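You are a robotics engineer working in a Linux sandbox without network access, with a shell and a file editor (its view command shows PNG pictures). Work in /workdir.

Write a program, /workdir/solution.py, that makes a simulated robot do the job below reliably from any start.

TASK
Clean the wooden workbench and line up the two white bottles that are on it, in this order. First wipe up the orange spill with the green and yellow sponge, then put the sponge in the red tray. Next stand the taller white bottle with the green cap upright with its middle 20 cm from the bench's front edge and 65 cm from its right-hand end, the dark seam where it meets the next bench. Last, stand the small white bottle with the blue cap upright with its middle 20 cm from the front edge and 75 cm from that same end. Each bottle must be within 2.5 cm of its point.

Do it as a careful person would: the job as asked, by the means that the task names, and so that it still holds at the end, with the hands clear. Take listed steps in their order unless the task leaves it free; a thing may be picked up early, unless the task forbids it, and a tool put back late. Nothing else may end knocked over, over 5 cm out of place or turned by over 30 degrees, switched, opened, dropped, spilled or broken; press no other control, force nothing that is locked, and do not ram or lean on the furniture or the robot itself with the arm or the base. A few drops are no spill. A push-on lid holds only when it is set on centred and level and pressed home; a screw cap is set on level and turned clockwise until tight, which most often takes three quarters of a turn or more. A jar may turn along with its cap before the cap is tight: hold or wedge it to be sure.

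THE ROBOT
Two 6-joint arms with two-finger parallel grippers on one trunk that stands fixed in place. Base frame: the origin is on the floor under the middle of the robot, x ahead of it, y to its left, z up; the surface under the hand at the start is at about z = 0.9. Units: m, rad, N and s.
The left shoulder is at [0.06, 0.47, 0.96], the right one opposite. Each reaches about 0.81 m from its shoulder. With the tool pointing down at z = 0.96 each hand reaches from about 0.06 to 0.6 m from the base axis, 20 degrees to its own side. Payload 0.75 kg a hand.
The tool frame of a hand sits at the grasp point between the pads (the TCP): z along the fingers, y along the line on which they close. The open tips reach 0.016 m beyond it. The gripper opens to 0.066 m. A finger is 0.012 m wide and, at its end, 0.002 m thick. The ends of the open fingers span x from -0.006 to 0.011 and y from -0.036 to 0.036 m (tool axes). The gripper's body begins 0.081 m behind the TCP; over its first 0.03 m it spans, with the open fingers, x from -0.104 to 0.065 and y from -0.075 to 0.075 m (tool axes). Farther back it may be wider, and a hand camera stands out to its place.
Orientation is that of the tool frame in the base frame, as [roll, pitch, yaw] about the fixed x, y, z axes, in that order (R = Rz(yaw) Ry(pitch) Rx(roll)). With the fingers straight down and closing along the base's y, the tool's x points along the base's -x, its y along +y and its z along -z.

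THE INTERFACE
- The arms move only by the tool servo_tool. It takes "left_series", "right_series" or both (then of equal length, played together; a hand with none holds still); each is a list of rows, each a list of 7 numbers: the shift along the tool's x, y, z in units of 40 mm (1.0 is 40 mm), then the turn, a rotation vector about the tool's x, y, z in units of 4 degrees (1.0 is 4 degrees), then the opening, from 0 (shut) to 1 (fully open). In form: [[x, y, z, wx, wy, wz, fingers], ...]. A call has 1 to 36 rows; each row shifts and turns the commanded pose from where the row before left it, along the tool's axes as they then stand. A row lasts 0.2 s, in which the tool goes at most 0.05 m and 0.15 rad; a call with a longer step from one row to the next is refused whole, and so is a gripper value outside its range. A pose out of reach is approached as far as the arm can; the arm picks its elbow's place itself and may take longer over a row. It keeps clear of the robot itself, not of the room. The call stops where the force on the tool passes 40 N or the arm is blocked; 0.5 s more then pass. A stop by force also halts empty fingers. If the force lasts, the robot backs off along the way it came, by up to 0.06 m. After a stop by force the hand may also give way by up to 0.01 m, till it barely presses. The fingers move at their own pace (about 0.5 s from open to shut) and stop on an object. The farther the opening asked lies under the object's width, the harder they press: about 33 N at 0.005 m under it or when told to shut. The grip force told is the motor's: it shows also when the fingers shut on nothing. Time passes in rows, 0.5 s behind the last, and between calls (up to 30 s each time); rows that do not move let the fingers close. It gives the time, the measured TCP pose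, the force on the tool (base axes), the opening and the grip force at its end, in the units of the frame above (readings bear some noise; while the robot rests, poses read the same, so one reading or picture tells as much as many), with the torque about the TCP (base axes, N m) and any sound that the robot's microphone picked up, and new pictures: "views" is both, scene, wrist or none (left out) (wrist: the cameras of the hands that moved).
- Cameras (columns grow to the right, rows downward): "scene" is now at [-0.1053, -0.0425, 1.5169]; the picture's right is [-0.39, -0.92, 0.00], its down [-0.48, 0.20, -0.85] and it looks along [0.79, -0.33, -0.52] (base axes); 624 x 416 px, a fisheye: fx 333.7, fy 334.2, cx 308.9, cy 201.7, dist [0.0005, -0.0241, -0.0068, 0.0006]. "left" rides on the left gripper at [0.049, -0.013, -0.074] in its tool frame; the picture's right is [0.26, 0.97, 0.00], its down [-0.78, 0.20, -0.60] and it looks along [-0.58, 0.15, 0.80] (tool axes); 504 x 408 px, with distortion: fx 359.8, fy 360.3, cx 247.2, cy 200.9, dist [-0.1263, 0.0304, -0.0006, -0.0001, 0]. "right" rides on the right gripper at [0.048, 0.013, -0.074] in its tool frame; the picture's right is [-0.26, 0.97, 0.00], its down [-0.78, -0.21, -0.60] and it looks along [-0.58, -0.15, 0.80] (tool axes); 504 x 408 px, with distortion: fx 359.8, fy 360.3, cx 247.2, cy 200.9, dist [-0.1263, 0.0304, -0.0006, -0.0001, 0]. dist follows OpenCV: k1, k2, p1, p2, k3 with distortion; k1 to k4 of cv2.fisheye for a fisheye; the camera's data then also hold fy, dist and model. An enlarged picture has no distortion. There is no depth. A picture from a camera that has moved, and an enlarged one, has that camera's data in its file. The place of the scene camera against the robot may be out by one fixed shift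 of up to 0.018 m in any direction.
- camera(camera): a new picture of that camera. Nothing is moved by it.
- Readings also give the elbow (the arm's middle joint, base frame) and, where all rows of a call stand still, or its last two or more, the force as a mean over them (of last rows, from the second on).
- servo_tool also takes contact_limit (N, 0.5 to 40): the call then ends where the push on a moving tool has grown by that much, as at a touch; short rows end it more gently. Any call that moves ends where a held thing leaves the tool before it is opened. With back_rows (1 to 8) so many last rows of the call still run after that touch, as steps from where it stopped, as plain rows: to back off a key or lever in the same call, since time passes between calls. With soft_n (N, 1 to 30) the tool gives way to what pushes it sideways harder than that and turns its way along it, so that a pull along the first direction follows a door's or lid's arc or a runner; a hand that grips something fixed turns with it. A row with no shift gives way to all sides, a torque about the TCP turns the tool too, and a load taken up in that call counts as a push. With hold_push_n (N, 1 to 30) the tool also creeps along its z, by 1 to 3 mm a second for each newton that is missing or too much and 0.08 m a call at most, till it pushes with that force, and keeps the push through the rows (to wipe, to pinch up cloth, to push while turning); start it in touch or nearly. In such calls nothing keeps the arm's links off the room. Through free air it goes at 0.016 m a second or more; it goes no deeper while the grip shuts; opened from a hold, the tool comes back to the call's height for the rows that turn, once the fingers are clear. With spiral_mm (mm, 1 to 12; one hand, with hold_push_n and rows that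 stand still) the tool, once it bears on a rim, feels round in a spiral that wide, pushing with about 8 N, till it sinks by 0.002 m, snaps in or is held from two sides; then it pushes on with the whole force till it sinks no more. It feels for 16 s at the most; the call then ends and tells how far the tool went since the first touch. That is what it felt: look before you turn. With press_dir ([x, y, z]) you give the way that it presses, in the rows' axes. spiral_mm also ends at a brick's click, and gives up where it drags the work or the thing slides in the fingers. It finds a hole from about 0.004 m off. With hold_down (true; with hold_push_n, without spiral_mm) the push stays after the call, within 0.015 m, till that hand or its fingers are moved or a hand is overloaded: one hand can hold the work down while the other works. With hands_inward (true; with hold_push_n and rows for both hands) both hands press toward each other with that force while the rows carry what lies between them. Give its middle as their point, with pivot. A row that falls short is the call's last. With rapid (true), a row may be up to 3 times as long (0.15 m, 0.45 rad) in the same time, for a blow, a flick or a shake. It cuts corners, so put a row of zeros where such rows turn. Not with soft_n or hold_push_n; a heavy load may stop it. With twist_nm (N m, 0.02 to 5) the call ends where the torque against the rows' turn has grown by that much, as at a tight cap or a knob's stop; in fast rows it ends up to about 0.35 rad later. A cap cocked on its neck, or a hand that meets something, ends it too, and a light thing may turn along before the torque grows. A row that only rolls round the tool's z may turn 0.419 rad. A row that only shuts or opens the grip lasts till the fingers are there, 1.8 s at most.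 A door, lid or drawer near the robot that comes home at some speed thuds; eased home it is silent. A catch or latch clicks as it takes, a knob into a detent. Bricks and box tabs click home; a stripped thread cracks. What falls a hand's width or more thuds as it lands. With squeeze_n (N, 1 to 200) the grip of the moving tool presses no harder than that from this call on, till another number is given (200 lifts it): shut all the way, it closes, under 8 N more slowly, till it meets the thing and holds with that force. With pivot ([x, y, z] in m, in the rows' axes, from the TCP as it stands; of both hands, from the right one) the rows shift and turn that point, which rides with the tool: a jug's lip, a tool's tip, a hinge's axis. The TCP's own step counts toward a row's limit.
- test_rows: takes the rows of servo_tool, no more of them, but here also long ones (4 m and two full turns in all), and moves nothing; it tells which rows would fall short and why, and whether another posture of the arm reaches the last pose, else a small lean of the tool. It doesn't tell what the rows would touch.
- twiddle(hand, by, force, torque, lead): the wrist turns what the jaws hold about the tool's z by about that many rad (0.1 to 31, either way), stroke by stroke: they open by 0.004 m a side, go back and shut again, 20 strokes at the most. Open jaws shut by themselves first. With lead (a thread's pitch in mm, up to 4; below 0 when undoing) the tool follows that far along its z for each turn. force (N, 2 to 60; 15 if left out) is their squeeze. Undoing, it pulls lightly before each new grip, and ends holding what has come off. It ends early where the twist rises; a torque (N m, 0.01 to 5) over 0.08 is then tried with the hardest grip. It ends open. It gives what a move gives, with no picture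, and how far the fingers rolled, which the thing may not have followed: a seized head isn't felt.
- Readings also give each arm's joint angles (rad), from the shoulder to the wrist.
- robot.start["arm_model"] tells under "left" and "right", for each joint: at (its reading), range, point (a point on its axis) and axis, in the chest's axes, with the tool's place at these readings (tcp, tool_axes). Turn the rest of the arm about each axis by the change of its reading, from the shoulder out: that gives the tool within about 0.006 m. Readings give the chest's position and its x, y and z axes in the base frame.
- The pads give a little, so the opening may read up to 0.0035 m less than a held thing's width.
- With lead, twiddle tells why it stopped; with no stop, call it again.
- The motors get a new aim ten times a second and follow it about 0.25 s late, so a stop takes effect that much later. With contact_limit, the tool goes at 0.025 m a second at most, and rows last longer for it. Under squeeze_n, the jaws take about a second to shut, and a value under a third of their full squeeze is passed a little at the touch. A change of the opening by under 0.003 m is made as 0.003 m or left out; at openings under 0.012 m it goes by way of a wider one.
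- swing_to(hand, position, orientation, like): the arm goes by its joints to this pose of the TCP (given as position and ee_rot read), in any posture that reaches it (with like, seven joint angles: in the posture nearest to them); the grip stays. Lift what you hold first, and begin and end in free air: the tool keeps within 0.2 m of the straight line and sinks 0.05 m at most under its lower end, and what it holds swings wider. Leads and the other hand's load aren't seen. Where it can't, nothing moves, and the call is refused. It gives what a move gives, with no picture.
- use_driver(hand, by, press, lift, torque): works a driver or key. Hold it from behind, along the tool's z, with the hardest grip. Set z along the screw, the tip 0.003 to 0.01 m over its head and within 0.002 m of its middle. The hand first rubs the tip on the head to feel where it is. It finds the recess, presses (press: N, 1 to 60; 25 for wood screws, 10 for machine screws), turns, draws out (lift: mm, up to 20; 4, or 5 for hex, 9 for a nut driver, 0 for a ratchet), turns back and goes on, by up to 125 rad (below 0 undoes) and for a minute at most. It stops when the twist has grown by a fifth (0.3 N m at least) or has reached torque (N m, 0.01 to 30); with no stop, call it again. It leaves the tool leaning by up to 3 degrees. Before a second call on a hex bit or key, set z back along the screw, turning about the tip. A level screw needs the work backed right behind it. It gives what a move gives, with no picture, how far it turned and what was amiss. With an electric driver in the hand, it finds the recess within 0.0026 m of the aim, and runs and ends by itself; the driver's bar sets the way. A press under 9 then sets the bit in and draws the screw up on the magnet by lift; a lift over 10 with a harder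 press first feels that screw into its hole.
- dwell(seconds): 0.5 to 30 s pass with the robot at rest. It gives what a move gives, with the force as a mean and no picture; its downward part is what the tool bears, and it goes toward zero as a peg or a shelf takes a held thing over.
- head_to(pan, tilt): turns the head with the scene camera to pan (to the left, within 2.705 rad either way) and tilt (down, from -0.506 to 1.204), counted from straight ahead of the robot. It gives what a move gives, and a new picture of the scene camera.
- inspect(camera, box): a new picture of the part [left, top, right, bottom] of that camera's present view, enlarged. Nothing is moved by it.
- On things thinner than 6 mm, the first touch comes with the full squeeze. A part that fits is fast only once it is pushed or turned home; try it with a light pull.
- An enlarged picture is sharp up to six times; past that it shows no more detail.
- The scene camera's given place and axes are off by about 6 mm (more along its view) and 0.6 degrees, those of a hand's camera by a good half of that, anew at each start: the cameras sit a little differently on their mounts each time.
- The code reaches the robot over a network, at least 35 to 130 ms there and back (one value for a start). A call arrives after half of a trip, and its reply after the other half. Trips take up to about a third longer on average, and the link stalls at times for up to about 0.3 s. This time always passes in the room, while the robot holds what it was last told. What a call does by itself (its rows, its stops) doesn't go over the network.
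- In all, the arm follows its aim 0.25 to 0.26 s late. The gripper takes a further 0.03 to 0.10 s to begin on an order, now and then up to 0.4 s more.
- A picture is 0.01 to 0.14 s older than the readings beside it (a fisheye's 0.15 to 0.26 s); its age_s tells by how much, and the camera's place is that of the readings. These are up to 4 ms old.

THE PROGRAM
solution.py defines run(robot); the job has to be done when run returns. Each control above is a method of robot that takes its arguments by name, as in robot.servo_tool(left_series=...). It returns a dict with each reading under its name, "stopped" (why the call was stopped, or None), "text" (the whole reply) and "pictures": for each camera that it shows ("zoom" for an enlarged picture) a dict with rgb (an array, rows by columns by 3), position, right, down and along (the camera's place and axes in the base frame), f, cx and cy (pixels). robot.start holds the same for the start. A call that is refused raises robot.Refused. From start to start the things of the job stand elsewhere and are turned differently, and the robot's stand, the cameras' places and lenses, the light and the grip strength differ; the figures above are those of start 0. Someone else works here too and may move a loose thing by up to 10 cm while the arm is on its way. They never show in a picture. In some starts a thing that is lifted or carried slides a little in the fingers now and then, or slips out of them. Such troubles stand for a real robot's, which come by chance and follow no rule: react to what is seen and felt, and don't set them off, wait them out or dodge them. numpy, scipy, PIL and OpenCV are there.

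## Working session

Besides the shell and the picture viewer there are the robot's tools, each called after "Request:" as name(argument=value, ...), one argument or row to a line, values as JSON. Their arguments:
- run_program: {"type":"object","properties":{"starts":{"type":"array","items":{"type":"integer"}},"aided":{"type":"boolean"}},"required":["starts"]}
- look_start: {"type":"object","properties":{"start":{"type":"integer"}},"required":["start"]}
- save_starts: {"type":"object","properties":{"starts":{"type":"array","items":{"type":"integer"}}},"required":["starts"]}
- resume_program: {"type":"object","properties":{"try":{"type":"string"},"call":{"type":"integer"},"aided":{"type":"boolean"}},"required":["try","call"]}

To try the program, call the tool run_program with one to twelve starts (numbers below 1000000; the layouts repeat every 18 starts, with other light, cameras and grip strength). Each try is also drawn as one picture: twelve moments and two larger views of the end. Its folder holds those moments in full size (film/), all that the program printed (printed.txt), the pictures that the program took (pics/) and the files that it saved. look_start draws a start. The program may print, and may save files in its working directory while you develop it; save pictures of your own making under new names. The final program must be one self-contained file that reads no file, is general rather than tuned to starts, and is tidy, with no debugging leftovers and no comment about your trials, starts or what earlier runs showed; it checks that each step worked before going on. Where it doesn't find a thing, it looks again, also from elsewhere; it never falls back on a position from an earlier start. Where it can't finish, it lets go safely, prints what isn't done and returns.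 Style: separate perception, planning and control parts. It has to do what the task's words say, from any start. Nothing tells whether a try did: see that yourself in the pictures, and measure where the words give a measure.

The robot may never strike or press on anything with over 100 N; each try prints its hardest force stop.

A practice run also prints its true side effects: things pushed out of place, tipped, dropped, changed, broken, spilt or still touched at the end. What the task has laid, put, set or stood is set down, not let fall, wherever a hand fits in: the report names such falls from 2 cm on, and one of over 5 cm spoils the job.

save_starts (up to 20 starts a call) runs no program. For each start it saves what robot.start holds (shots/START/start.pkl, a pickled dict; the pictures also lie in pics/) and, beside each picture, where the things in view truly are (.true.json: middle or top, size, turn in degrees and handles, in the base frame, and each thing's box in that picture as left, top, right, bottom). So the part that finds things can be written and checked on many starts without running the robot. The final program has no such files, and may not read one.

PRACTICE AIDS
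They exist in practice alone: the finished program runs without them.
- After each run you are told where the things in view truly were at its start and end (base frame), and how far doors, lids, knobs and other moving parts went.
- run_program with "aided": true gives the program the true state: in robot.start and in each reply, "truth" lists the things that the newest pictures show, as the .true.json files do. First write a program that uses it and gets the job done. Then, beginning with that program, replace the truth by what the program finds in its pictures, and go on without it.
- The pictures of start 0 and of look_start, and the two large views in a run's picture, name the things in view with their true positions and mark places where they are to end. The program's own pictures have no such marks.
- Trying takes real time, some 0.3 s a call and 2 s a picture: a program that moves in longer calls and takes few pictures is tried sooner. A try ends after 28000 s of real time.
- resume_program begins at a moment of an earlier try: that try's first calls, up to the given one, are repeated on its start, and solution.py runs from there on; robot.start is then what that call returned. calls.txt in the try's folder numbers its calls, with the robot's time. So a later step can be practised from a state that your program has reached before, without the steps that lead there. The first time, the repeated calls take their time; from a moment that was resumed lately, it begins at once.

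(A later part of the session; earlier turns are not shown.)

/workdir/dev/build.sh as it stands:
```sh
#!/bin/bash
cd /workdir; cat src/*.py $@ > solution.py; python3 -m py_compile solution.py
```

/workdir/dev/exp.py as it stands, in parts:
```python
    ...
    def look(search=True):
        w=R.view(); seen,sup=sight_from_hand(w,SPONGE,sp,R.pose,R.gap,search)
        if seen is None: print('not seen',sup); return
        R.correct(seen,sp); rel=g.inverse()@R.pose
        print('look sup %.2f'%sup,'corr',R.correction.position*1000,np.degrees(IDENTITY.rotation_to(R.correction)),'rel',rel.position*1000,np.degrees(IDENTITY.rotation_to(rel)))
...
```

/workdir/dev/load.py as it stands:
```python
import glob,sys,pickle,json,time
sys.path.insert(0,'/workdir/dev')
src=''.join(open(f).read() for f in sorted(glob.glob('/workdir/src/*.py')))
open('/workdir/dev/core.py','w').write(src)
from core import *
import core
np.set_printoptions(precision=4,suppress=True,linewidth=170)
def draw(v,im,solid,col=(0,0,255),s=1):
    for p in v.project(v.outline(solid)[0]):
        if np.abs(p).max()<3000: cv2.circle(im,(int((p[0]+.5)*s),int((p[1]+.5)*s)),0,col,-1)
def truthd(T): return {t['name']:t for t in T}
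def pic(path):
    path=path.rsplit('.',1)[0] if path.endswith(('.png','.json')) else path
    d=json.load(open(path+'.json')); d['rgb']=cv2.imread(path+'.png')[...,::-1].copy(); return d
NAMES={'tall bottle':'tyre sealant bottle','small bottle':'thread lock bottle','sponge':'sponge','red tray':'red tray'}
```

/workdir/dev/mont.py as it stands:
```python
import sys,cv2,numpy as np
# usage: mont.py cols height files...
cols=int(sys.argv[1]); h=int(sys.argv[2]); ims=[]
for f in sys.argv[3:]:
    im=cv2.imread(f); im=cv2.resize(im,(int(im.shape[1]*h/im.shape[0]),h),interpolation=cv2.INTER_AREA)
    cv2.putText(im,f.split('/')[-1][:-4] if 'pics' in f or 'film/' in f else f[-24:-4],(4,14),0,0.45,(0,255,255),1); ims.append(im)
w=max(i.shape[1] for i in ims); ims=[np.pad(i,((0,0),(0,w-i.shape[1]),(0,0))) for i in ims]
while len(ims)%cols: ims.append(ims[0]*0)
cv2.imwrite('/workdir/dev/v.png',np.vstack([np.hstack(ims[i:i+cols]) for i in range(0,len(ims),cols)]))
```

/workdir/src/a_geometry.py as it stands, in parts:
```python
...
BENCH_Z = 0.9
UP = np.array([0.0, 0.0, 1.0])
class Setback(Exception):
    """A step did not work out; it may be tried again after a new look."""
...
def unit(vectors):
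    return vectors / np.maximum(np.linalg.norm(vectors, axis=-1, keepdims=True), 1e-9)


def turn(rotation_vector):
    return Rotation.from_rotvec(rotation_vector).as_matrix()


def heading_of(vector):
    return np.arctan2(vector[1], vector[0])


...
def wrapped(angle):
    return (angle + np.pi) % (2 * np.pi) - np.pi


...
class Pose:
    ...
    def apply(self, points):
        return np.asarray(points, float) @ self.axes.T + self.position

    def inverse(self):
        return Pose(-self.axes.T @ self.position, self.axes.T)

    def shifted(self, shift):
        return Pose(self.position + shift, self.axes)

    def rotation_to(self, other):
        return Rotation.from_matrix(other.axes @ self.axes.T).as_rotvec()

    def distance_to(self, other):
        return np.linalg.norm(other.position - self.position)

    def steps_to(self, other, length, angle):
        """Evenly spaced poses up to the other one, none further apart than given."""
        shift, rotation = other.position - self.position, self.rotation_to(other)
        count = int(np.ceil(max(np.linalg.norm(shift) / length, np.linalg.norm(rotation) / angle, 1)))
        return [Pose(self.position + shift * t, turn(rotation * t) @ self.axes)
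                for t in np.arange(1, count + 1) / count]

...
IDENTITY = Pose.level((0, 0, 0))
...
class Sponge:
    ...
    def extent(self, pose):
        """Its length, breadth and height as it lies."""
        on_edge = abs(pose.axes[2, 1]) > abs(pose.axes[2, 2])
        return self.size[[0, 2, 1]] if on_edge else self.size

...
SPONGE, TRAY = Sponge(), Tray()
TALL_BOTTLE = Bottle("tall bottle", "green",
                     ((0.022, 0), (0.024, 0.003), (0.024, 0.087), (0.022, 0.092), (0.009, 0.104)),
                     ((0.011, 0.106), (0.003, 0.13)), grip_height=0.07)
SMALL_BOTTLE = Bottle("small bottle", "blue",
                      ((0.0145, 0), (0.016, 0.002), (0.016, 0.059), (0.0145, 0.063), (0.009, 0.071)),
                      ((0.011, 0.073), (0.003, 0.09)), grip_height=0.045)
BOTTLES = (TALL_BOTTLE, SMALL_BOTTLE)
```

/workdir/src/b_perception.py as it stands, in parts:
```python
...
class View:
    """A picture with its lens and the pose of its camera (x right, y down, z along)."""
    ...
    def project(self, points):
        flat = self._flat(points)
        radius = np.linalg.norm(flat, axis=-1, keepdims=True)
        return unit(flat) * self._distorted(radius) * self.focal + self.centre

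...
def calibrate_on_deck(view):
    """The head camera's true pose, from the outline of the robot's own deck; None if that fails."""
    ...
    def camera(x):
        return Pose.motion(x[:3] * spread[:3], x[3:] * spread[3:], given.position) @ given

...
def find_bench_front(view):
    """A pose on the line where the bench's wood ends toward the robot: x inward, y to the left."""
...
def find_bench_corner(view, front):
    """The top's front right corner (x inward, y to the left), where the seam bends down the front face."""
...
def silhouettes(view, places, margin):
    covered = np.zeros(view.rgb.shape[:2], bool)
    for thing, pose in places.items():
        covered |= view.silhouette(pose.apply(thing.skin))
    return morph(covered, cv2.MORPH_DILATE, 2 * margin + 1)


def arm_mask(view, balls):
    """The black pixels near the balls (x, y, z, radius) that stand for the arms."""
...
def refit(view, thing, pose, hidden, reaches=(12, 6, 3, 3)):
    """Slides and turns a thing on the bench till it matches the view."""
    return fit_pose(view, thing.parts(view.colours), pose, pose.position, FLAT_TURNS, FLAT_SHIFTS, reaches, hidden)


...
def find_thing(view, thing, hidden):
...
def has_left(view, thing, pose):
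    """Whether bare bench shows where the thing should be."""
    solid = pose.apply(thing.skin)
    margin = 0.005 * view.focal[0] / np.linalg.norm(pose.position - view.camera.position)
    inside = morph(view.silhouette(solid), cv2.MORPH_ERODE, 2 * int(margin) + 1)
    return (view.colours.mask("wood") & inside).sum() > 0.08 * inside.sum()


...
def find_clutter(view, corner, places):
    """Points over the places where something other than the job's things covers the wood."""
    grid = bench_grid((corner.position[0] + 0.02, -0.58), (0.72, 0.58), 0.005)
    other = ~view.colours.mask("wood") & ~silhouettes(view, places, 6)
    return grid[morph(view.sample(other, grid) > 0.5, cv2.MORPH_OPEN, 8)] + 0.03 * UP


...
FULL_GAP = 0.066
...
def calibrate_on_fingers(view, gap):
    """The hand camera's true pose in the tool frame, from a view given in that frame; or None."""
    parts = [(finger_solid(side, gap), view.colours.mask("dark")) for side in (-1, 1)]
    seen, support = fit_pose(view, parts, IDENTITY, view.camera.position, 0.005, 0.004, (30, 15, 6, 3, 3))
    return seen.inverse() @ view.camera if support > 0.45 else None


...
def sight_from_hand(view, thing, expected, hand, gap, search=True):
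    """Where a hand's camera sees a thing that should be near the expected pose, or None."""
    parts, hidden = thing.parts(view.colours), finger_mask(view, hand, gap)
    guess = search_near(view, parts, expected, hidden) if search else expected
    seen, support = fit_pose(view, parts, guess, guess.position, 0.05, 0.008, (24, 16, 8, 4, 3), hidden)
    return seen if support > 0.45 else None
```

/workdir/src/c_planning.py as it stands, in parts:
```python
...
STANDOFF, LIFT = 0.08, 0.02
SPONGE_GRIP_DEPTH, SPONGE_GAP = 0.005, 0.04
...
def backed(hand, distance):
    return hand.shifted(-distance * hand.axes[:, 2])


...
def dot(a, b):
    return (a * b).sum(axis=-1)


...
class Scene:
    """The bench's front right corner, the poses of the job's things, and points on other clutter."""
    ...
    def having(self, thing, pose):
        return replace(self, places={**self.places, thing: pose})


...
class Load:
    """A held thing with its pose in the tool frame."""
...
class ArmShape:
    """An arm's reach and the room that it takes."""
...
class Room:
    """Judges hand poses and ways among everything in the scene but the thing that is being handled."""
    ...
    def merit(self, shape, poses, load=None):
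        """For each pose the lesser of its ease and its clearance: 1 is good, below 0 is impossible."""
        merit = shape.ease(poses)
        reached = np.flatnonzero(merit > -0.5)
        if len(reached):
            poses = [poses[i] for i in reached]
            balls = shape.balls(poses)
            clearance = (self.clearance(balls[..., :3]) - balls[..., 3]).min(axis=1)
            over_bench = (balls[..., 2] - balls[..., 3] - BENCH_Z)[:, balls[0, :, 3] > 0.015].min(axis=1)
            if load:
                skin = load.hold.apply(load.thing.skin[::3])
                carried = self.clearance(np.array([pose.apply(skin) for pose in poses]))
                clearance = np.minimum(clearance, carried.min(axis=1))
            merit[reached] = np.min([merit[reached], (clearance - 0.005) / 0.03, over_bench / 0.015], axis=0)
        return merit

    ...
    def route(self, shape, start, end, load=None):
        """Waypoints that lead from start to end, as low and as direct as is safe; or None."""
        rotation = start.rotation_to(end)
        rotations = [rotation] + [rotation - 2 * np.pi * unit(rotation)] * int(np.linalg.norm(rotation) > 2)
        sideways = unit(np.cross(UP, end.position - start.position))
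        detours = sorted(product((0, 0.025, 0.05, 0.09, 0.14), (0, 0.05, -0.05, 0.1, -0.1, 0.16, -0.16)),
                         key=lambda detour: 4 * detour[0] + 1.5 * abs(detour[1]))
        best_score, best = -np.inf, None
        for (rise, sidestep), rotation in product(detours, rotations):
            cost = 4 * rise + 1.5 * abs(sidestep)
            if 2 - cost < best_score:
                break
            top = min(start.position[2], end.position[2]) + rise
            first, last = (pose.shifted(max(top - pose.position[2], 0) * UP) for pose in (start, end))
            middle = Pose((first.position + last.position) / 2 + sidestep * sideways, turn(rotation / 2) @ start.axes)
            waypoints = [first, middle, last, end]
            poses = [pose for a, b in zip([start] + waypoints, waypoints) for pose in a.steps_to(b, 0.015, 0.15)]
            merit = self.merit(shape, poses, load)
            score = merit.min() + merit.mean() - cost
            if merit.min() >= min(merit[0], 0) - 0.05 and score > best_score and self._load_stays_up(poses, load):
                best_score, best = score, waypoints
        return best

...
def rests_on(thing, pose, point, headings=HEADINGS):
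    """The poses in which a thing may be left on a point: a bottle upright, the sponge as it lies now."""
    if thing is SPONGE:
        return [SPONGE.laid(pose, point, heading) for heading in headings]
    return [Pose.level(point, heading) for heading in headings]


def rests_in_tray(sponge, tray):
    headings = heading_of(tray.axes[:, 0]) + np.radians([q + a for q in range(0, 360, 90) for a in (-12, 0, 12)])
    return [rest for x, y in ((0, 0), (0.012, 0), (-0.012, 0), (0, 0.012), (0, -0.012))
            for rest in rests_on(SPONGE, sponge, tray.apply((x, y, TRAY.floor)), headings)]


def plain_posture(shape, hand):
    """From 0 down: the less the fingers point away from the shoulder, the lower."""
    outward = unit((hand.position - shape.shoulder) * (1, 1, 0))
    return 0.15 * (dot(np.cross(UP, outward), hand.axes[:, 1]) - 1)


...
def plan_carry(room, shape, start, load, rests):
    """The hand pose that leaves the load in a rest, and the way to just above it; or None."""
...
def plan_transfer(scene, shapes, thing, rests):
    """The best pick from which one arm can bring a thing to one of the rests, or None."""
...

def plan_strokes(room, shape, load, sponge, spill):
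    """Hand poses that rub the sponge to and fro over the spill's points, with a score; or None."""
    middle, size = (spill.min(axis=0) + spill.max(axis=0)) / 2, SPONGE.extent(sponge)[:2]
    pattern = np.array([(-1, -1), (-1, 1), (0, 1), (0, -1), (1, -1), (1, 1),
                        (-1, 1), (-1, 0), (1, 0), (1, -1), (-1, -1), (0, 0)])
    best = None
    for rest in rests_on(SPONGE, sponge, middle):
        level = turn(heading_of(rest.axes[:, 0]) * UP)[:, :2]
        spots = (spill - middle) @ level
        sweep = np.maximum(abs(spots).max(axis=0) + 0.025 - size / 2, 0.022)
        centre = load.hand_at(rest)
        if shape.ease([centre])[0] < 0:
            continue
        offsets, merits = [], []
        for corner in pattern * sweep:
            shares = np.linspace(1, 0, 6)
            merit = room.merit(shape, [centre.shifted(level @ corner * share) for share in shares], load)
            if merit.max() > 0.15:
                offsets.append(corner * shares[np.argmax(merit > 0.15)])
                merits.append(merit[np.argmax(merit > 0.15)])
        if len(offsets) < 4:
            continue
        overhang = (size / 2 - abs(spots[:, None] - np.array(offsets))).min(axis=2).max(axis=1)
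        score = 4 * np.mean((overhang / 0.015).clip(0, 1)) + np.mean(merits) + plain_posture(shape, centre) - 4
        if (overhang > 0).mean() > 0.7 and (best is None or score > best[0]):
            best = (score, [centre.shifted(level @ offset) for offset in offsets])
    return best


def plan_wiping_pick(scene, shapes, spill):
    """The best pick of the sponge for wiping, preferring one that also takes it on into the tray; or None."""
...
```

```bash
cd /workdir && python3 - <<'EOF'
c=open('src/c_planning.py').read()
c=c.replace("(clearance - 0.005) / 0.03, over_bench / 0.015]","(clearance - 0.005) / 0.022, over_bench / 0.015]")
c=c.replace("key=lambda detour: 4 * detour[0] + 1.5 * abs(detour[1]))","key=lambda detour: 8 * detour[0] + 2 * abs(detour[1]))")
c=c.replace("cost = 4 * rise + 1.5 * abs(sidestep)","cost = 8 * rise + 2 * abs(sidestep)")
c=c.replace('''    outward = unit((hand.position - shape.shoulder) * (1, 1, 0))
    return 0.15 * (dot(np.cross(UP, outward), hand.axes[:, 1]) - 1)
''','''    return -0.35 * abs(wrapped(heading_of(hand.axes[:, 1]) - np.pi / 2 - heading_of(hand.position - shape.shoulder)))
''')
c=c.replace('''def plan_strokes(''','''def plan_straddle(room, shape, hand, sponge):
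    """Hand poses that bring the fingers down round a sponge that is nearly as broad as they open.

    The hand leans so that one fingertip goes down first, well outside the sponge. That finger keeps
    nudging the sponge while the hand rights itself, which leaves all the spare room to the other one.
    """
    _, breadth, height = SPONGE.extent(sponge)

    def led_by(side):
        across = side * hand.axes[:, 1]
        edge = sponge.position + breadth / 2 * across + height / 2 * UP
        poses = []
        for outside, depth, lean in ((0.007, -0.012, 0.24), (0.007, 0.005, 0.24), (-0.002, 0.005, 0.24), (-0.01, 0.007, 0)):
            axes = turn(lean * np.cross(UP, across)) @ hand.axes
            poses.append(Pose(edge + outside * across - depth * UP - axes @ (0.006, side * FULL_GAP / 2, 0.016), axes))
        return poses + [hand.shifted(-0.013 * across)]

    return max(led_by(1), led_by(-1), key=lambda poses: room.merit(shape, poses, Load(SPONGE, hand.inverse() @ sponge)).sum())


def plan_strokes(''')
open('src/c_planning.py','w').write(c)
EOF
cat > src/d_control.py <<'EOF'


# ======================================================================================
# Control: the head and the arms
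# ======================================================================================

SHIFT_UNIT, TURN_UNIT, MOST_ROWS = 0.04, np.radians(4), 36


class Head:
    """Takes pictures with the scene camera, whose pose is calibrated on the robot's deck."""

    def __init__(self, robot):
        self.robot = robot
        self.wide = None
        self.mount = IDENTITY

    def aim(self, pan, tilt):
        """Turns the head; returns whether the camera could be calibrated there."""
        self.wide = View(self.robot.head_to(pan=pan, tilt=tilt)["pictures"]["scene"])
        given = self.wide.camera
        true = calibrate_on_deck(self.wide)
        if true:
            self.mount = given.inverse() @ true
        self.wide.camera = given @ self.mount
        return true is not None

    def zoom(self, points):
        """An enlarged view that takes in the points."""
        pixels = self.wide.project(points)
        low = np.clip(pixels.min(axis=0), 0, self.wide.size - 61)
        high = np.clip(pixels.max(axis=0), low + 60, self.wide.size - 1)
        reply = self.robot.inspect(camera="scene", box=[int(value) for value in (*low, *high)])
        return View(reply["pictures"]["zoom"], self.wide.camera)


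class Arm:
    """Moves one hand. Its poses are the motors' readings, corrected by what its camera has seen."""

    def __init__(self, robot, side):
        self.robot, self.side = robot, side
        self.shape = ArmShape(robot.start, side)
        self.reading = robot.start
        self.opening = 1.0
        self.correction = IDENTITY
        self.camera_mount = None
        self.load = None

    def _read(self, name):
        return self.reading[f"{self.side}_{name}"]

    @property
    def motor_pose(self):
        return Pose(np.array(self._read("position"), float),
                    Rotation.from_euler("xyz", self._read("ee_rot")).as_matrix())

    @property
    def pose(self):
        return self.motor_pose @ self.correction

    @property
    def gap(self):
        return self._read("finger_gap")

    @property
    def is_gripping(self):
        return self.gap > 0.012 and self._read("grip_force") > 2

    def _servo(self, rows, **options):
        """Plays rows; returns why they were stopped, or None."""
        for first in range(0, len(rows), MOST_ROWS):
            series = [[float(value) for value in row] for row in rows[first:first + MOST_ROWS]]
            self.reading = self.robot.servo_tool(**{f"{self.side}_series": series}, **options)
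            if self.load and not self.is_gripping:
                name, self.load = self.load.thing.name, None
                raise Setback(f"the {name} slipped out of the hand")
            if self.reading["stopped"]:
                return self.reading["stopped"]
        return None

    def _play(self, waypoints, step, **options):
        rows, last = [], self.motor_pose
        for waypoint in waypoints:
            for pose in last.steps_to(waypoint @ self.correction.inverse(), step, 4 * step + 0.02):
                change = last.inverse() @ pose
                rotation = Rotation.from_matrix(change.axes).as_rotvec()
                rows.append([*change.position / SHIFT_UNIT, *rotation / TURN_UNIT, self.opening])
                last = pose
        return self._servo(rows, **options)

    def follow(self, waypoints, step=0.03, **options):
        """Goes through the waypoints once."""
        stopped = self._play(waypoints, step, **options)
        if stopped:
            raise Setback(f"the {self.side} hand was stopped: {stopped}")

    def move(self, waypoints, step=0.03, tolerance=0.004):
        """Goes through the waypoints in free air and settles on the last one."""
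        end = waypoints[-1]
        for _ in range(3):
            self.follow(waypoints, step)
            if self.pose.distance_to(end) < tolerance and np.linalg.norm(self.pose.rotation_to(end)) < 0.04:
                return
            waypoints = [end]
        if self.pose.distance_to(end) > 0.02:
            raise Setback(f"the {self.side} hand did not get where it should")

    def lower(self, end, overrun):
        """Goes down gently to the end pose, or by the overrun past it, till the load meets its support."""
        stopped_at = np.inf
        for _ in range(4):
            if not self._play([end.shifted(-overrun * UP)], 0.005, contact_limit=6):
                return
            height = self.pose.position[2] - end.position[2]
            if height < 0.004 or height > stopped_at - 0.002:
                return
            stopped_at = height

    def rub(self, strokes, force):
        self.follow(strokes, 0.015, hold_push_n=force, press_dir=list(-UP @ self.motor_pose.axes))

    def set_fingers(self, gap):
        self.opening = gap / FULL_GAP
        self._servo([[0] * 6 + [self.opening]] * 2)

    def let_go(self):
        self.load = None
        self.set_fingers(FULL_GAP)

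    def view(self):
        """A picture from the hand's camera, placed by its calibrated mount."""
        view = View(self.robot.camera(camera=self.side)["pictures"][self.side])
        view.camera = self.motor_pose.inverse() @ view.camera
        if self.camera_mount is None and self.gap > FULL_GAP - 0.002:
            self.camera_mount = calibrate_on_fingers(view, self.gap)
        view.camera = self.pose @ (self.camera_mount or view.camera)
        return view

    def sight(self, thing, expected, search=True):
        return sight_from_hand(self.view(), thing, expected, self.pose, self.gap, search)

    def correct(self, seen, true):
        """Takes into account that a thing at the true pose was seen at another."""
        self.correction = self.motor_pose.inverse() @ true @ seen.inverse() @ self.pose
EOF
cat > src/e_job.py <<'EOF'


# ======================================================================================
# The job
# ======================================================================================

FROM_FRONT = 0.20
FROM_SEAM = {TALL_BOTTLE: 0.65, SMALL_BOTTLE: 0.75}
NEAR_ENOUGH = 0.012
WIPING_FORCE = 4
MOST_ROUNDS = 24

HEAD_AIMS = ((-0.1, 1.14), (-0.25, 1.2), (0.05, 1.2), (-0.1, 1.0))
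WORK_AREA = [(0.2, 0, BENCH_Z), (0.66, 0, BENCH_Z), (0.4, -0.46, BENCH_Z), (0.4, 0.4, BENCH_Z)]
SEAM_AREA = list(product((0.2, 0.55), (-0.9, -0.55), (BENCH_Z,)))
THINGS = (SMALL_BOTTLE, TALL_BOTTLE, SPONGE, TRAY)


def surroundings(point, reach=0.12):
    return point * (1, 1, 0) + list(product((-reach, reach), (-reach, reach), (BENCH_Z, BENCH_Z + 0.1)))


class Lookout:
    """Keeps track of where everything is."""

    def __init__(self, head, arms):
        self.head, self.arms = head, arms
        self.scene = None

    def find_bench(self):
        for pan, tilt in HEAD_AIMS:
            if self.head.aim(pan, tilt):
                front = find_bench_front(self.head.wide)
                corner = front and find_bench_corner(self.head.zoom(SEAM_AREA), front)
                if corner:
                    self.scene = Scene(corner, {}, np.zeros((0, 3)))
                    return
        raise Setback("the bench's front edge and seam were not found")

    def _held(self):
        return {arm.load.thing: arm.pose @ arm.load.hold for arm in self.arms if arm.load}

    def _hidden(self, view, thing, places):
        """Where the arms or other things may cover a thing."""
        others = {other: pose for other, pose in places.items() if other not in (thing, TRAY)}
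        balls = np.vstack([arm.shape.balls([arm.pose])[0] for arm in self.arms])
        return arm_mask(view, balls) | silhouettes(view, others, 2)

    def _locate(self, view, places):
        """Adds the missing things that the view shows, each measured in a close look."""
        for thing in THINGS * 2:
            pose = None if thing in places else find_thing(view, thing, self._hidden(view, thing, places))
            if pose:
                close = self.head.zoom(surroundings(pose.position))
                places[thing] = refit(close, thing, pose, self._hidden(close, thing, places))[0]

    def update(self):
        """Looks whether things are where they were and finds those that aren't; returns the latter."""
        view, held = self.head.zoom(WORK_AREA), self._held()
        places = {thing: pose for thing, pose in self.scene.places.items() if not has_left(view, thing, pose)} | held
        moved = [thing for thing in THINGS if thing not in places]
        self._locate(view, places)
        clutter = self.scene.clutter if self.scene.places else find_clutter(view, self.scene.corner, places)
        self.scene = Scene(self.scene.corner, places, clutter)
        missing = [thing.name for thing in THINGS if thing not in places]
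        if missing:
            raise Setback("not found: " + ", ".join(missing))
        return moved

    def forget(self):
        self.scene = replace(self.scene, places={})

    def place(self, thing, pose):
        self.scene = self.scene.having(thing, pose)

    def find_spill(self):
        patches = find_spill(self.head.zoom(WORK_AREA), self.scene.corner, 5e-4)
        if not patches:
            raise Setback("the spill was not found")
        return self.find_residue(patches[0])

    def find_residue(self, spill):
        """The points of the bench, on and round the spill, that are orange now."""
        patches = find_spill(self.head.zoom(surroundings(spill.mean(axis=0))), self.scene.corner, 2e-5)
        near = cKDTree(spill)
        return np.vstack([np.zeros((0, 3))] + [p for p in patches if near.query(p)[0].min() < 0.015])


class Job:
    def __init__(self, robot):
        self.arms = {side: Arm(robot, side) for side in ("left", "right")}
        self.shapes = [arm.shape for arm in self.arms.values()]
        self.lookout = Lookout(Head(robot), list(self.arms.values()))
        self.spill = None
        self.wiped = False

    @property
    def scene(self):
        return self.lookout.scene

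    def goal_of(self, bottle):
        return self.scene.corner.apply((FROM_FRONT, FROM_SEAM[bottle], 0))

    def park(self, arm):
        if arm.pose.distance_to(arm.shape.park) > 0.03:
            if arm.pose.position[2] < BENCH_Z + 0.17:
                arm.follow([backed(arm.pose, STANDOFF)], 0.015)
                arm.follow([arm.pose.shifted((BENCH_Z + 0.22 - arm.pose.position[2]) * UP)])
            arm.correction = IDENTITY
            arm.follow([arm.shape.park], 0.03)

    def pick(self, shape, hand, load):
        arm, thing = self.arms[shape.side], load.thing
        true = self.scene.places[thing]
        way = Room(self.scene).route(shape, arm.pose, backed(hand, STANDOFF))
        if way is None:
            raise Setback(f"no free way to the {thing.name}")
        arm.move(way)
        if self.lookout.update():
            raise Setback("something has been moved")
        self.aim_at(arm, thing, true)
        arm.move([backed(hand, 0.05)], 0.015)
        self.aim_at(arm, thing, true)
        if thing is SPONGE:
            poses = plan_straddle(Room(self.scene, SPONGE), shape, hand, true)
            arm.move(poses[:1], 0.01, tolerance=0.003)
            arm.follow(poses[1:-1], 0.003)
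            arm.sight(thing, true.shifted(poses[-1].position - hand.position), False)
            arm.follow(poses[-1:], 0.005)
            arm.sight(thing, true.shifted(poses[-1].position - hand.position), False)
            arm.set_fingers(SPONGE_GAP)
        else:
            arm.follow([hand], 0.01)
            arm.set_fingers(0)
        if not arm.is_gripping:
            raise Setback(f"the fingers missed the {thing.name}")
        arm.load = load
        arm.sight(thing, arm.pose @ load.hold, False)
        arm.move([arm.pose.shifted(LIFT * UP)], 0.01)
        return arm

    def aim_at(self, arm, thing, true):
        seen = arm.sight(thing, true)
        if seen is None:
            raise Setback(f"the hand's camera does not see the {thing.name} where it was")
        arm.correct(seen, true)

    def put(self, arm, rests):
        thing = arm.load.thing
        plan = plan_carry(Room(self.scene, thing), arm.shape, arm.pose, arm.load, rests)
        if plan is None:
            raise Setback(f"no free way for the {thing.name}")
        hand, way = plan
        arm.move(way, 0.02)
        arm.sight(thing, arm.pose @ arm.load.hold, False)
        self.lookout.update()
        arm.lower(hand, 0.006)
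        self.lookout.place(thing, arm.pose @ arm.load.hold)
        arm.let_go()
        self.park(arm)

    def wipe(self):
        self.spill = self.lookout.find_spill()
        sponge = self.scene.places[SPONGE]
        arm = self.pick(*plan_wiping_pick(self.scene, self.shapes, self.spill))
        residue = self.spill
        for _ in range(3):
            room = Room(self.scene, SPONGE)
            strokes = plan_strokes(room, arm.shape, arm.load, sponge, residue)[1]
            arm.move(room.route(arm.shape, arm.pose, strokes[0].shifted(LIFT * UP), arm.load), 0.02)
            arm.follow(strokes[:1], 0.008)
            arm.rub(strokes[1:], WIPING_FORCE)
            arm.move([arm.pose.shifted(0.03 * UP)], 0.01)
            arm.sight(SPONGE, arm.pose @ arm.load.hold, False)
            _, way = plan_carry(room, arm.shape, arm.pose, arm.load, rests_in_tray(sponge, self.scene.places[TRAY]))
            arm.move(way, 0.02)
            residue = self.lookout.find_residue(self.spill)
            print("residue", len(residue))
            if not len(residue):
                break
        self.put(arm, rests_in_tray(sponge, self.scene.places[TRAY]))

    def do(self):
        for arm in self.arms.values():
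            self.park(arm)
        self.lookout.find_bench()
        self.lookout.update()
        self.wipe()
        for bottle in BOTTLES:
            self.lookout.forget()
            self.lookout.update()
            rests = rests_on(bottle, None, self.goal_of(bottle))
            self.put(self.pick(*plan_transfer(self.scene, self.shapes, bottle, rests)), rests)
        self.lookout.forget()
        self.lookout.update()
        for bottle in BOTTLES:
            print(bottle.name, (self.scene.places[bottle].position - self.goal_of(bottle))[:2] * 1000)


def run(robot):
    try:
        Job(robot).do()
    except Setback as setback:
        print(setback)
EOF
cat > dev/logwrap.py <<'EOF'


# ---- development log ----
import time as _time, pickle as _pickle
_run = run
_log = open('log.txt', 'w')
_NAMES = {'tall bottle': 'tyre sealant bottle', 'small bottle': 'thread lock bottle', 'sponge': 'sponge', 'red tray': 'red tray'}
def _say(*a):
    print(*a, file=_log); _log.flush()
def _mm(v): return np.round(np.asarray(v) * 1000, 1).tolist()
def _deg(v): return np.round(np.degrees(v), 1).tolist()
class _Proxy:
    def __init__(s, r): s.r = r; s.start = r.start; s.Refused = r.Refused; s.n = 0; s.truth = {}
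    def __getattr__(s, name):
        def call(**k):
            import sys
            out = getattr(s.r, name)(**k); s.n += 1
            f = sys._getframe(1); chain = []
            while f and len(chain) < 9:
                if not f.f_code.co_name.startswith(('_', '<')): chain.append(f.f_code.co_name)
                if f.f_code.co_name in ('do', 'run'): break
                f = f.f_back
            line = f"{s.n} {name[:5]} {'<'.join(chain[:3])}"
            old = dict(s.truth)
            for t in out.get('truth', []): s.truth[t['name']] = t
            if name == 'servo_tool':
                side = 'left' if 'left_series' in k else 'right'
                line += f" {side[0]}{len(k[side + '_series'])} t{out['time_s']:.0f} p{np.round(out[side + '_position'], 3).tolist()} F{out[side + '_force']} g{out[side + '_finger_gap']:.3f}/{out[side + '_grip_force']}"
                if out['stopped']: line += ' STOP ' + str(out['stopped'])
                if 'sound' in out: line += ' SOUND ' + str(out['sound'])
            for n, tn in _NAMES.items():
                t = s.truth.get(tn)
                if t and tn in old and (t['centre'] != old[tn]['centre'] or t.get('tilt') != old[tn].get('tilt') or t.get('top_z') != old[tn].get('top_z')):
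                    line += f" | {n[:5]} {t['centre']} {t.get('tilt', t.get('top_z'))}"
            _say(line)
            return out
        return call
_sight = Arm.sight
def _sight_logged(self, thing, expected, search=True):
    seen = _sight(self, thing, expected, search)
    if seen is None: _say('    sight', thing.name, 'NONE')
    else:
        a = self.pose.axes
        _say('    sight', thing.name, 'tool-axes shift', _mm((seen.position - expected.position) @ a), 'turn', _deg(expected.rotation_to(seen) @ a), 'corr', _mm(self.correction.position), _deg(IDENTITY.rotation_to(self.correction)), 'mount', self.camera_mount is not None)
    return seen
Arm.sight = _sight_logged
def run(robot):
    try: _run(_Proxy(robot))
    finally: _log.close()
EOF
dev/build.sh dev/logwrap.py && python3 dev/t9.py | cut -c1-220 | head -8
```

```text
0 r az68(47) t25 m1.0 wipe 0.8 r az48(42) t25 tray r az-9(24) t25 m0.43 | r az48(52) t45 m1.0 > r az60(40) t45 m1.0 up0.02 | l az-36(-57) t45 m1.0 > l az-48(-51) t45 m1.0 up0.02 3.0s
1 r az82(68) t30 m1.0 wipe 0.8 r az60(55) t30 tray r az-0(35) t30 m0.39 | l az-48(-29) t35 m1.0 > l az-48(-51) t35 m1.0 up0.02 | l az-24(-36) t35 m1.0 > l az-48(-44) t35 m1.0 up0.02 1.9s
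2 r az96(44) t20 m1.0 wipe 0.8 r az60(58) t20 tray r az-16(24) t20 m0.43 | l az-60(-38) t45 m1.0 > l az-60(-54) t45 m1.0 up0.02 | l az-36(-47) t35 m1.0 > l az-48(-48) t35 m1.0 up0.02 1.3s
3 r az26(56) t25 m1.0 wipe 1.0 r az48(49) t25 tray r az-4(18) t25 m0.43 | l az-132(-37) t45 m1.0 > l az-60(-57) t45 m1.0 up0.02 | l az-36(-43) t35 m0.9 > l az-48(-51) t35 m1.0 up0.02 2.5s
4 r az94(44) t25 m1.0 wipe 1.0 r az48(55) t25 tray r az-0(18) t25 m0.33 | l az-132(-43) t45 m0.8 > l az-60(-57) t45 m1.0 up0.02 | l az-48(-49) t35 m1.0 > l az-48(-51) t35 m1.0 up0.02 3.8s
5 r az19(37) t25 m0.4 wipe 1.0 r az48(45) t25 tray r az-7(15) t25 m0.33 | l az-48(-39) t45 m1.0 > l az-48(-53) t45 m0.8 up0.02 | l az-84(-55) t45 m1.0 > l az-36(-48) t45 m1.0 up0.07 1.7s
6 r az94(54) t25 m1.0 wipe 1.0 r az48(51) t25 tray r az81(30) t25 m0.43 | l az-60(-40) t52 m1.0 > l az-60(-53) t52 m1.0 up0.02 | l az-60(-56) t35 m1.0 > l az-48(-48) t35 m1.0 up0.02 1.9s
7 r az104(52) t25 m1.0 wipe 1.0 r az60(55) t25 tray r az20(20) t25 m0.43 | r az60(57) t45 m1.0 > r az24(47) t45 m1.0 up0.02 | l az-48(-56) t35 m1.0 > l az-48(-51) t35 m1.0 up0.02 2.6s
```

Request:
run_program(
  starts=[0,3],
  aided=true,
)

```text
start 0: the program ran to its end; ended at 31 s after 25 calls; force stops 0; side effects: sponge is still touched; sponge was laid on the spill, not wiped over it; picture: runs/009_start0/film.png
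truly, at the start (base frame, m): sponge middle [0.308, -0.208, 0.916]; red tray middle [0.498, -0.268, 0.922], turned 81.0 degrees; tyre sealant bottle middle [0.475, 0.054, 0.965], turned -173.0 degrees; tyre bench top top [0.418, -0.03, 0.9], turned -90.0 degrees; thread lock bottle middle [0.338, 0.041, 0.945], turned -64.0 degrees; tube patch middle [0.35, -0.37, 0.901], turned 90.0 degrees; tube patch middle [0.37, -0.41, 0.901], turned 90.0 degrees; tube patch middle [0.35, -0.45, 0.901], turned 90.0 degrees; half-filled inner tube middle [0.45, -0.63, 0.915], turned 130.0 degrees; air hose middle [0.687, -0.007, 0.912]
truly, at the end (base frame, m): sponge middle [0.321, -0.213, 0.917]; red tray middle [0.498, -0.268, 0.922], turned 81.0 degrees; tyre sealant bottle middle [0.475, 0.054, 0.965], turned -173.0 degrees; tyre bench top top [0.418, -0.03, 0.9], turned -90.0 degrees; thread lock bottle middle [0.338, 0.041, 0.945], turned -64.0 degrees; tube patch middle [0.35, -0.37, 0.901], turned 90.0 degrees; tube patch middle [0.37, -0.41, 0.901], turned 90.0 degrees; tube patch middle [0.35, -0.45, 0.901], turned 90.0 degrees; scooter wheel middle [0.42, 0.57, 0.925], turned -70.0 degrees; small tyre middle [0.502, -0.252, 0.61], turned 115.0 degrees; rubber mallet middle [0.595, 0.27, 0.929], turned 90.0 degrees; small tyre middle [0.501, -0.255, 0.56], turned 161.0 degrees; air hose middle [0.687, -0.007, 0.912]; half-filled inner tube middle [0.45, -0.63, 0.915], turned 130.0 degrees; air chuck middle [0.76, -0.135, 0.957], turned -90.0 degrees
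truly, parts that move: patch press start button slides from 0 (shut) to 3 (open) mm: -0 at the start, -0 to -0 on the way, -0 at the end
the right hand was stopped: stopped in row 2 (right hand): the held thing left the tool; the commanded pose is now the measured one

start 3: the program ran to its end; ended at 82 s after 59 calls; force stops 0; side effects: sponge was let fall 4 cm into its place; picture: runs/009_start3/film.png
truly, at the start (base frame, m): sponge middle [0.272, -0.16, 0.916]; red tray middle [0.446, -0.335, 0.922], turned -94.0 degrees; tyre sealant bottle middle [0.433, 0.192, 0.965], turned 91.0 degrees; tyre bench top top [0.368, 0.02, 0.9], turned -90.0 degrees; thread lock bottle middle [0.365, 0.185, 0.945], turned 148.0 degrees; tube patch middle [0.3, -0.32, 0.901], turned 90.0 degrees; tube patch middle [0.32, -0.36, 0.901], turned 90.0 degrees; tube patch middle [0.3, -0.4, 0.901], turned 90.0 degrees; air hose middle [0.637, 0.044, 0.912]; rubber mallet middle [0.545, 0.32, 0.929], turned 90.0 degrees
truly, at the end (base frame, m): sponge middle [0.451, -0.347, 0.92]; red tray middle [0.446, -0.335, 0.922], turned -94.0 degrees; tyre sealant bottle middle [0.433, 0.192, 0.965], turned 91.0 degrees; tyre bench top top [0.368, 0.02, 0.9], turned -90.0 degrees; thread lock bottle middle [0.365, 0.185, 0.945], turned 148.0 degrees; rubber mallet middle [0.545, 0.32, 0.929], turned 90.0 degrees; air hose middle [0.637, 0.044, 0.912]; half-filled inner tube middle [0.4, -0.58, 0.915], turned 130.0 degrees; tube patch middle [0.3, -0.4, 0.901], turned 90.0 degrees; tube patch middle [0.32, -0.36, 0.901], turned 90.0 degrees; tube patch middle [0.3, -0.32, 0.901], turned 90.0 degrees; tyre inflator pressure dial middle [0.782, 0.12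, 1.0], turned to -0.0 degrees (shut 0.0, open 120.0); compressor power switch middle [0.723, 0.416, 1.144], turned to -0.0 degrees (shut 0.0, open 50.0); small tyre middle [0.45, 0.245, 0.66], turned -161.0 degrees; tyre inflator fill button middle [0.78, 0.045, 0.991], slid to -0.0 (shut 0.0, open 0.003); tyre inflator vent button middle [0.78, -0.005, 0.991], slid to -0.0 (shut 0.0, open 0.003)
truly, parts that move: patch press start button slides from 0 (shut) to 3 (open) mm: -0 at the start, -0 to -0 on the way, -0 at the end; patch press power switch turns from 0 (shut) to 50 (open) degrees: -0 at the start, -0 to -0 on the way, -0 at the end; tyre inflator vent button slides from 0 (shut) to 3 (open) mm: -0 at the start, -0 to -0 on the way, -0 at the end; tyre inflator fill button slides from 0 (shut) to 3 (open) mm: -0 at the start, -0 to -0 on the way, -0 at the end; tyre inflator pressure dial turns from 0 (shut) to 120 (open) degrees: -0 at the start, -0 to -0 on the way, -0 at the end; bead breaker lever turns from 0 (shut) to 70 (open) degrees: -0 at the start, -0 to -0 on the way, -0 at the end; compressor power switch turns from 0 (shut) to 50 (open) degrees: -0 at the start, -0 to -0 on the way, -0 at the end
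residue 0
the hand's camera does not see the tall bottle where it was
```

```bash
cd /workdir && cat runs/009_start0/log.txt | cut -c1-190 | tail -n +12; echo; cat runs/009_start3/log.txt | cut -c1-190 | tail -n +12; ls runs/009_start3/pics/*.png | xargs -n1 basename | tr '\n' ' '
```

```text
12 servo follow<move<pick r14 t17 p[0.301, -0.245, 1.009] F[1.1, -1.4, 7.1] g0.066/0.1
13 servo follow<move<pick r1 t18 p[0.298, -0.24, 0.999] F[0.7, -0.9, 4.7] g0.066/0.0
14 inspe zoom<update<pick
15 camer view<sight<aim_at
    sight sponge tool-axes shift [0.9, 4.8, 1.4] turn [-2.0, 0.5, 1.7] corr [0.0, 0.0, 0.0] [0.0, 0.0, 0.0] mount True
16 servo follow<move<pick r3 t20 p[0.3, -0.228, 0.972] F[1.5, 0.6, 8.0] g0.066/0.0
17 camer view<sight<aim_at
    sight sponge tool-axes shift [-0.2, -0.1, -0.5] turn [-0.2, 0.1, 0.2] corr [-0.1, -1.4, -1.6] [2.0, -0.5, -1.7] mount True
18 servo follow<move<pick r5 t22 p[0.299, -0.206, 0.967] F[1.4, -1.4, 7.4] g0.066/0.0
19 servo follow<pick<wipe r18 t26 p[0.316, -0.215, 0.937] F[-11.1, -7.0, -3.0] g0.066/0.2 | spong [0.315, -0.212, 0.916] 0.932
20 camer view<sight<pick
    sight sponge tool-axes shift [0.9, 5.5, -0.4] turn [0.1, 0.1, 0.7] corr [0.2, -1.1, -1.1] [2.2, -0.6, -1.9] mount True
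21 servo follow<pick<wipe r3 t27 p[0.323, -0.213, 0.929] F[-1.4, -0.7, 6.5] g0.066/0.1 | spong [0.32, -0.213, 0.916] 0.932
22 camer view<sight<pick
    sight sponge tool-axes shift [0.2, 0.1, -0.1] turn [1.8, -0.1, 3.7] corr [0.2, -1.1, -1.1] [2.2, -0.6, -1.9] mount True
23 servo set_fingers<pick<wipe r2 t30 p[0.324, -0.213, 0.928] F[-4.7, -3.4, -0.3] g0.042/6.3 STOP stopped in row 2 (right hand): the held thing left the tool; the commanded pose is now the m
24 camer view<sight<pick
    sight sponge tool-axes shift [2.9, 0.8, 1.7] turn [0.7, -1.2, 2.1] corr [0.2, -1.1, -1.1] [2.2, -0.6, -1.9] mount True
25 servo follow<move<pick r3 t31 p[0.324, -0.213, 0.93] F[5.2, 4.1, 4.5] g0.041/6.8 STOP stopped in row 2 (right hand): the held thing left the tool; the commanded pose is now the measured o

12 servo follow<move<pick r16 t23 p[0.242, -0.182, 1.0] F[-4.3, -10.8, -3.7] g0.066/0.0
13 servo follow<move<pick r1 t24 p[0.243, -0.176, 0.999] F[-4.3, -10.3, -3.0] g0.066/0.0
14 inspe zoom<update<pick
15 camer view<sight<aim_at
    sight sponge tool-axes shift [-4.6, -3.2, 3.8] turn [1.2, -0.3, 0.5] corr [0.0, 0.0, 0.0] [0.0, 0.0, 0.0] mount True
16 servo follow<move<pick r3 t26 p[0.261, -0.164, 0.976] F[-1.1, 0.8, 5.9] g0.066/0.1
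17 servo follow<move<pick r1 t26 p[0.261, -0.169, 0.97] F[-0.2, 1.2, 6.0] g0.066/0.1
18 camer view<sight<aim_at
    sight sponge tool-axes shift [0.6, 0.7, -0.3] turn [-0.3, -0.0, -0.1] corr [4.0, 1.2, -3.9] [-1.2, 0.3, -0.5] mount True
19 servo follow<move<pick r4 t28 p[0.272, -0.154, 0.963] F[-3.5, -12.7, -2.9] g0.066/0.1
20 servo follow<move<pick r1 t29 p[0.272, -0.151, 0.965] F[-3.2, -11.3, -2.5] g0.066/0.2
21 servo follow<pick<wipe r17 t33 p[0.281, -0.165, 0.937] F[5.1, 13.1, 0.4] g0.066/0.1 | spong [0.274, -0.166, 0.916] 0.932
22 camer view<sight<pick
    sight sponge tool-axes shift [1.6, 7.4, -1.0] turn [1.1, 0.1, 2.9] corr [3.4, 0.7, -3.5] [-0.9, 0.4, -0.4] mount True
23 servo follow<pick<wipe r3 t34 p[0.283, -0.169, 0.929] F[3.4, 11.7, 3.2] g0.066/0.0 | spong [0.275, -0.168, 0.916] 0.933
24 camer view<sight<pick
    sight sponge tool-axes shift [1.4, 4.9, -0.8] turn [1.3, 0.5, 2.8] corr [3.4, 0.7, -3.5] [-0.9, 0.4, -0.4] mount True
25 servo set_fingers<pick<wipe r2 t36 p[0.284, -0.169, 0.93] F[1.1, 2.5, 2.9] g0.038/7.8 STOP stopped in row 1 (right hand): the held thing left the tool; the commanded pose is now the measu
26 camer view<sight<pick
    sight sponge NONE
27 servo follow<move<pick r3 t38 p[0.282, -0.172, 0.94] F[0.7, 1.1, -8.3] g0.039/6.9 | spong [0.275, -0.174, 0.922] 0.943
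28 servo follow<move<pick r1 t38 p[0.284, -0.17, 0.949] F[0.0, 2.6, -7.5] g0.039/6.7 | spong [0.277, -0.171, 0.931] 0.951
29 servo follow<move<wipe r12 t42 p[0.431, -0.064, 0.961] F[-12.5, -12.6, -3.3] g0.039/6.5 | spong [0.429, -0.067, 0.945] 0.967
30 servo follow<move<wipe r1 t43 p[0.434, -0.064, 0.951] F[2.6, 2.4, 5.9] g0.039/6.2 | spong [0.432, -0.068, 0.935] 0.957
31 servo follow<move<wipe r1 t44 p[0.435, -0.066, 0.946] F[1.8, 1.5, 4.0] g0.039/6.1 | spong [0.433, -0.07, 0.93] 0.952
32 servo follow<wipe<do r3 t45 p[0.433, -0.066, 0.93] F[2.7, 1.7, 9.9] g0.039/6.6 | spong [0.431, -0.071, 0.917] 0.936
33 servo follow<rub<wipe r36 t53 p[0.432, -0.04, 0.917] F[10.2, 19.8, 12.6] g0.041/8.1 | spong [0.43, -0.042, 0.915] 0.935
34 servo follow<rub<wipe r5 t54 p[0.416, -0.035, 0.917] F[-5.9, -16.0, 6.3] g0.041/7.7 | spong [0.415, -0.04, 0.915] 0.934
35 servo follow<move<wipe r4 t56 p[0.405, -0.029, 0.928] F[-7.8, -10.4, -4.6] g0.041/6.8 | spong [0.403, -0.034, 0.918] 0.935
36 servo follow<move<wipe r3 t57 p[0.412, -0.034, 0.932] F[0.9, 1.8, -7.4] g0.041/6.2 | spong [0.41, -0.038, 0.92] 0.939
37 servo follow<move<wipe r2 t58 p[0.417, -0.035, 0.95] F[5.3, 7.1, -4.7] g0.041/6.0 | spong [0.415, -0.038, 0.937] 0.957
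38 camer view<sight<wipe | spong [0.416, -0.038, 0.937] 0.957
    sight sponge tool-axes shift [3.4, -2.2, 4.3] turn [1.8, 0.7, -0.1] corr [3.4, 0.7, -3.5] [-0.9, 0.4, -0.4] mount True
39 servo follow<move<wipe r20 t63 p[0.453, -0.349, 0.995] F[8.2, 4.4, 4.2] g0.041/6.8 | spong [0.448, -0.348, 0.98] 0.999
40 servo follow<move<wipe r1 t64 p[0.453, -0.352, 0.995] F[3.0, 0.4, 5.9] g0.041/6.2 | spong [0.448, -0.352, 0.98] 0.998
41 servo follow<move<wipe r1 t64 p[0.453, -0.352, 0.988] F[-2.2, -2.2, 1.9] g0.041/6.0 | spong [0.447, -0.351, 0.973] 0.993
42 inspe zoom<find_residue<wipe
43 servo follow<move<put r4 t66 p[0.453, -0.351, 0.986] F[-5.8, -3.7, 0.0] g0.041/5.9 | spong [0.447, -0.351, 0.971] 0.99
44 camer view<sight<put
    sight sponge tool-axes shift [6.8, 3.7, 4.8] turn [-5.0, -2.7, -4.5] corr [3.4, 0.7, -3.5] [-0.9, 0.4, -0.4] mount True
45 inspe zoom<update<put
46 servo lower<put<wipe r13 t67 p[0.452, -0.351, 0.981] F[-6.7, -2.5, -6.4] g0.041/6.2 STOP stopped in row 3 (right hand): the force on the tool changed by as much as was asked; the commande
47 servo lower<put<wipe r12 t68 p[0.452, -0.351, 0.98] F[-6.5, -2.7, -4.9] g0.041/6.0 STOP stopped in row 3 (right hand): the force on the tool changed by as much as was asked; the commanded
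48 servo set_fingers<let_go<put r2 t70 p[0.452, -0.351, 0.98] F[-0.7, -0.7, 0.4] g0.066/0.0 | spong [0.451, -0.347, 0.92] 0.936
49 servo follow<park<put r6 t72 p[0.422, -0.348, 1.045] F[1.3, -0.1, -8.6] g0.066/0.1
50 servo follow<park<put r3 t73 p[0.421, -0.348, 1.116] F[1.9, -1.4, -8.2] g0.066/0.1
51 servo follow<park<put r8 t76 p[0.27, -0.522, 1.151] F[3.2, -0.9, -4.7] g0.066/0.0
52 inspe zoom<update<do
53 inspe zoom<update<do
54 inspe zoom<update<do
55 inspe zoom<update<do
56 inspe zoom<update<do
57 servo follow<move<pick l20 t82 p[0.473, 0.237, 1.028] F[-22.3, 5.4, -5.1] g0.066/0.1
58 inspe zoom<update<pick
59 camer view<sight<aim_at
    sight tall bottle NONE
000_left.png 000_right.png 000_scene.png 004_scene.png 005_zoom.png 006_zoom.png 007_zoom.png 008_zoom.png 009_zoom.png 010_zoom.png 011_zoom.png 012_zoom.png 016_zoom.png 017_right.png 020_right.png 025_right.png 028_right.png 030_right.png 045_right.png 050_zoom.png 052_right.png 053_zoom.png 062_zoom.png 063_zoom.png 064_zoom.png 065_zoom.png 066_zoom.png 069_zoom.png 070_left.png 
```

```bash
cd /workdir && P=runs/009_start3/pics; python3 dev/mont.py 4 340 $P/025_right.png $P/030_right.png $P/045_right.png $P/050_zoom.png $P/053_zoom.png $P/065_zoom.png $P/069_zoom.png $P/070_left.png
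```

```text
(no output)
```

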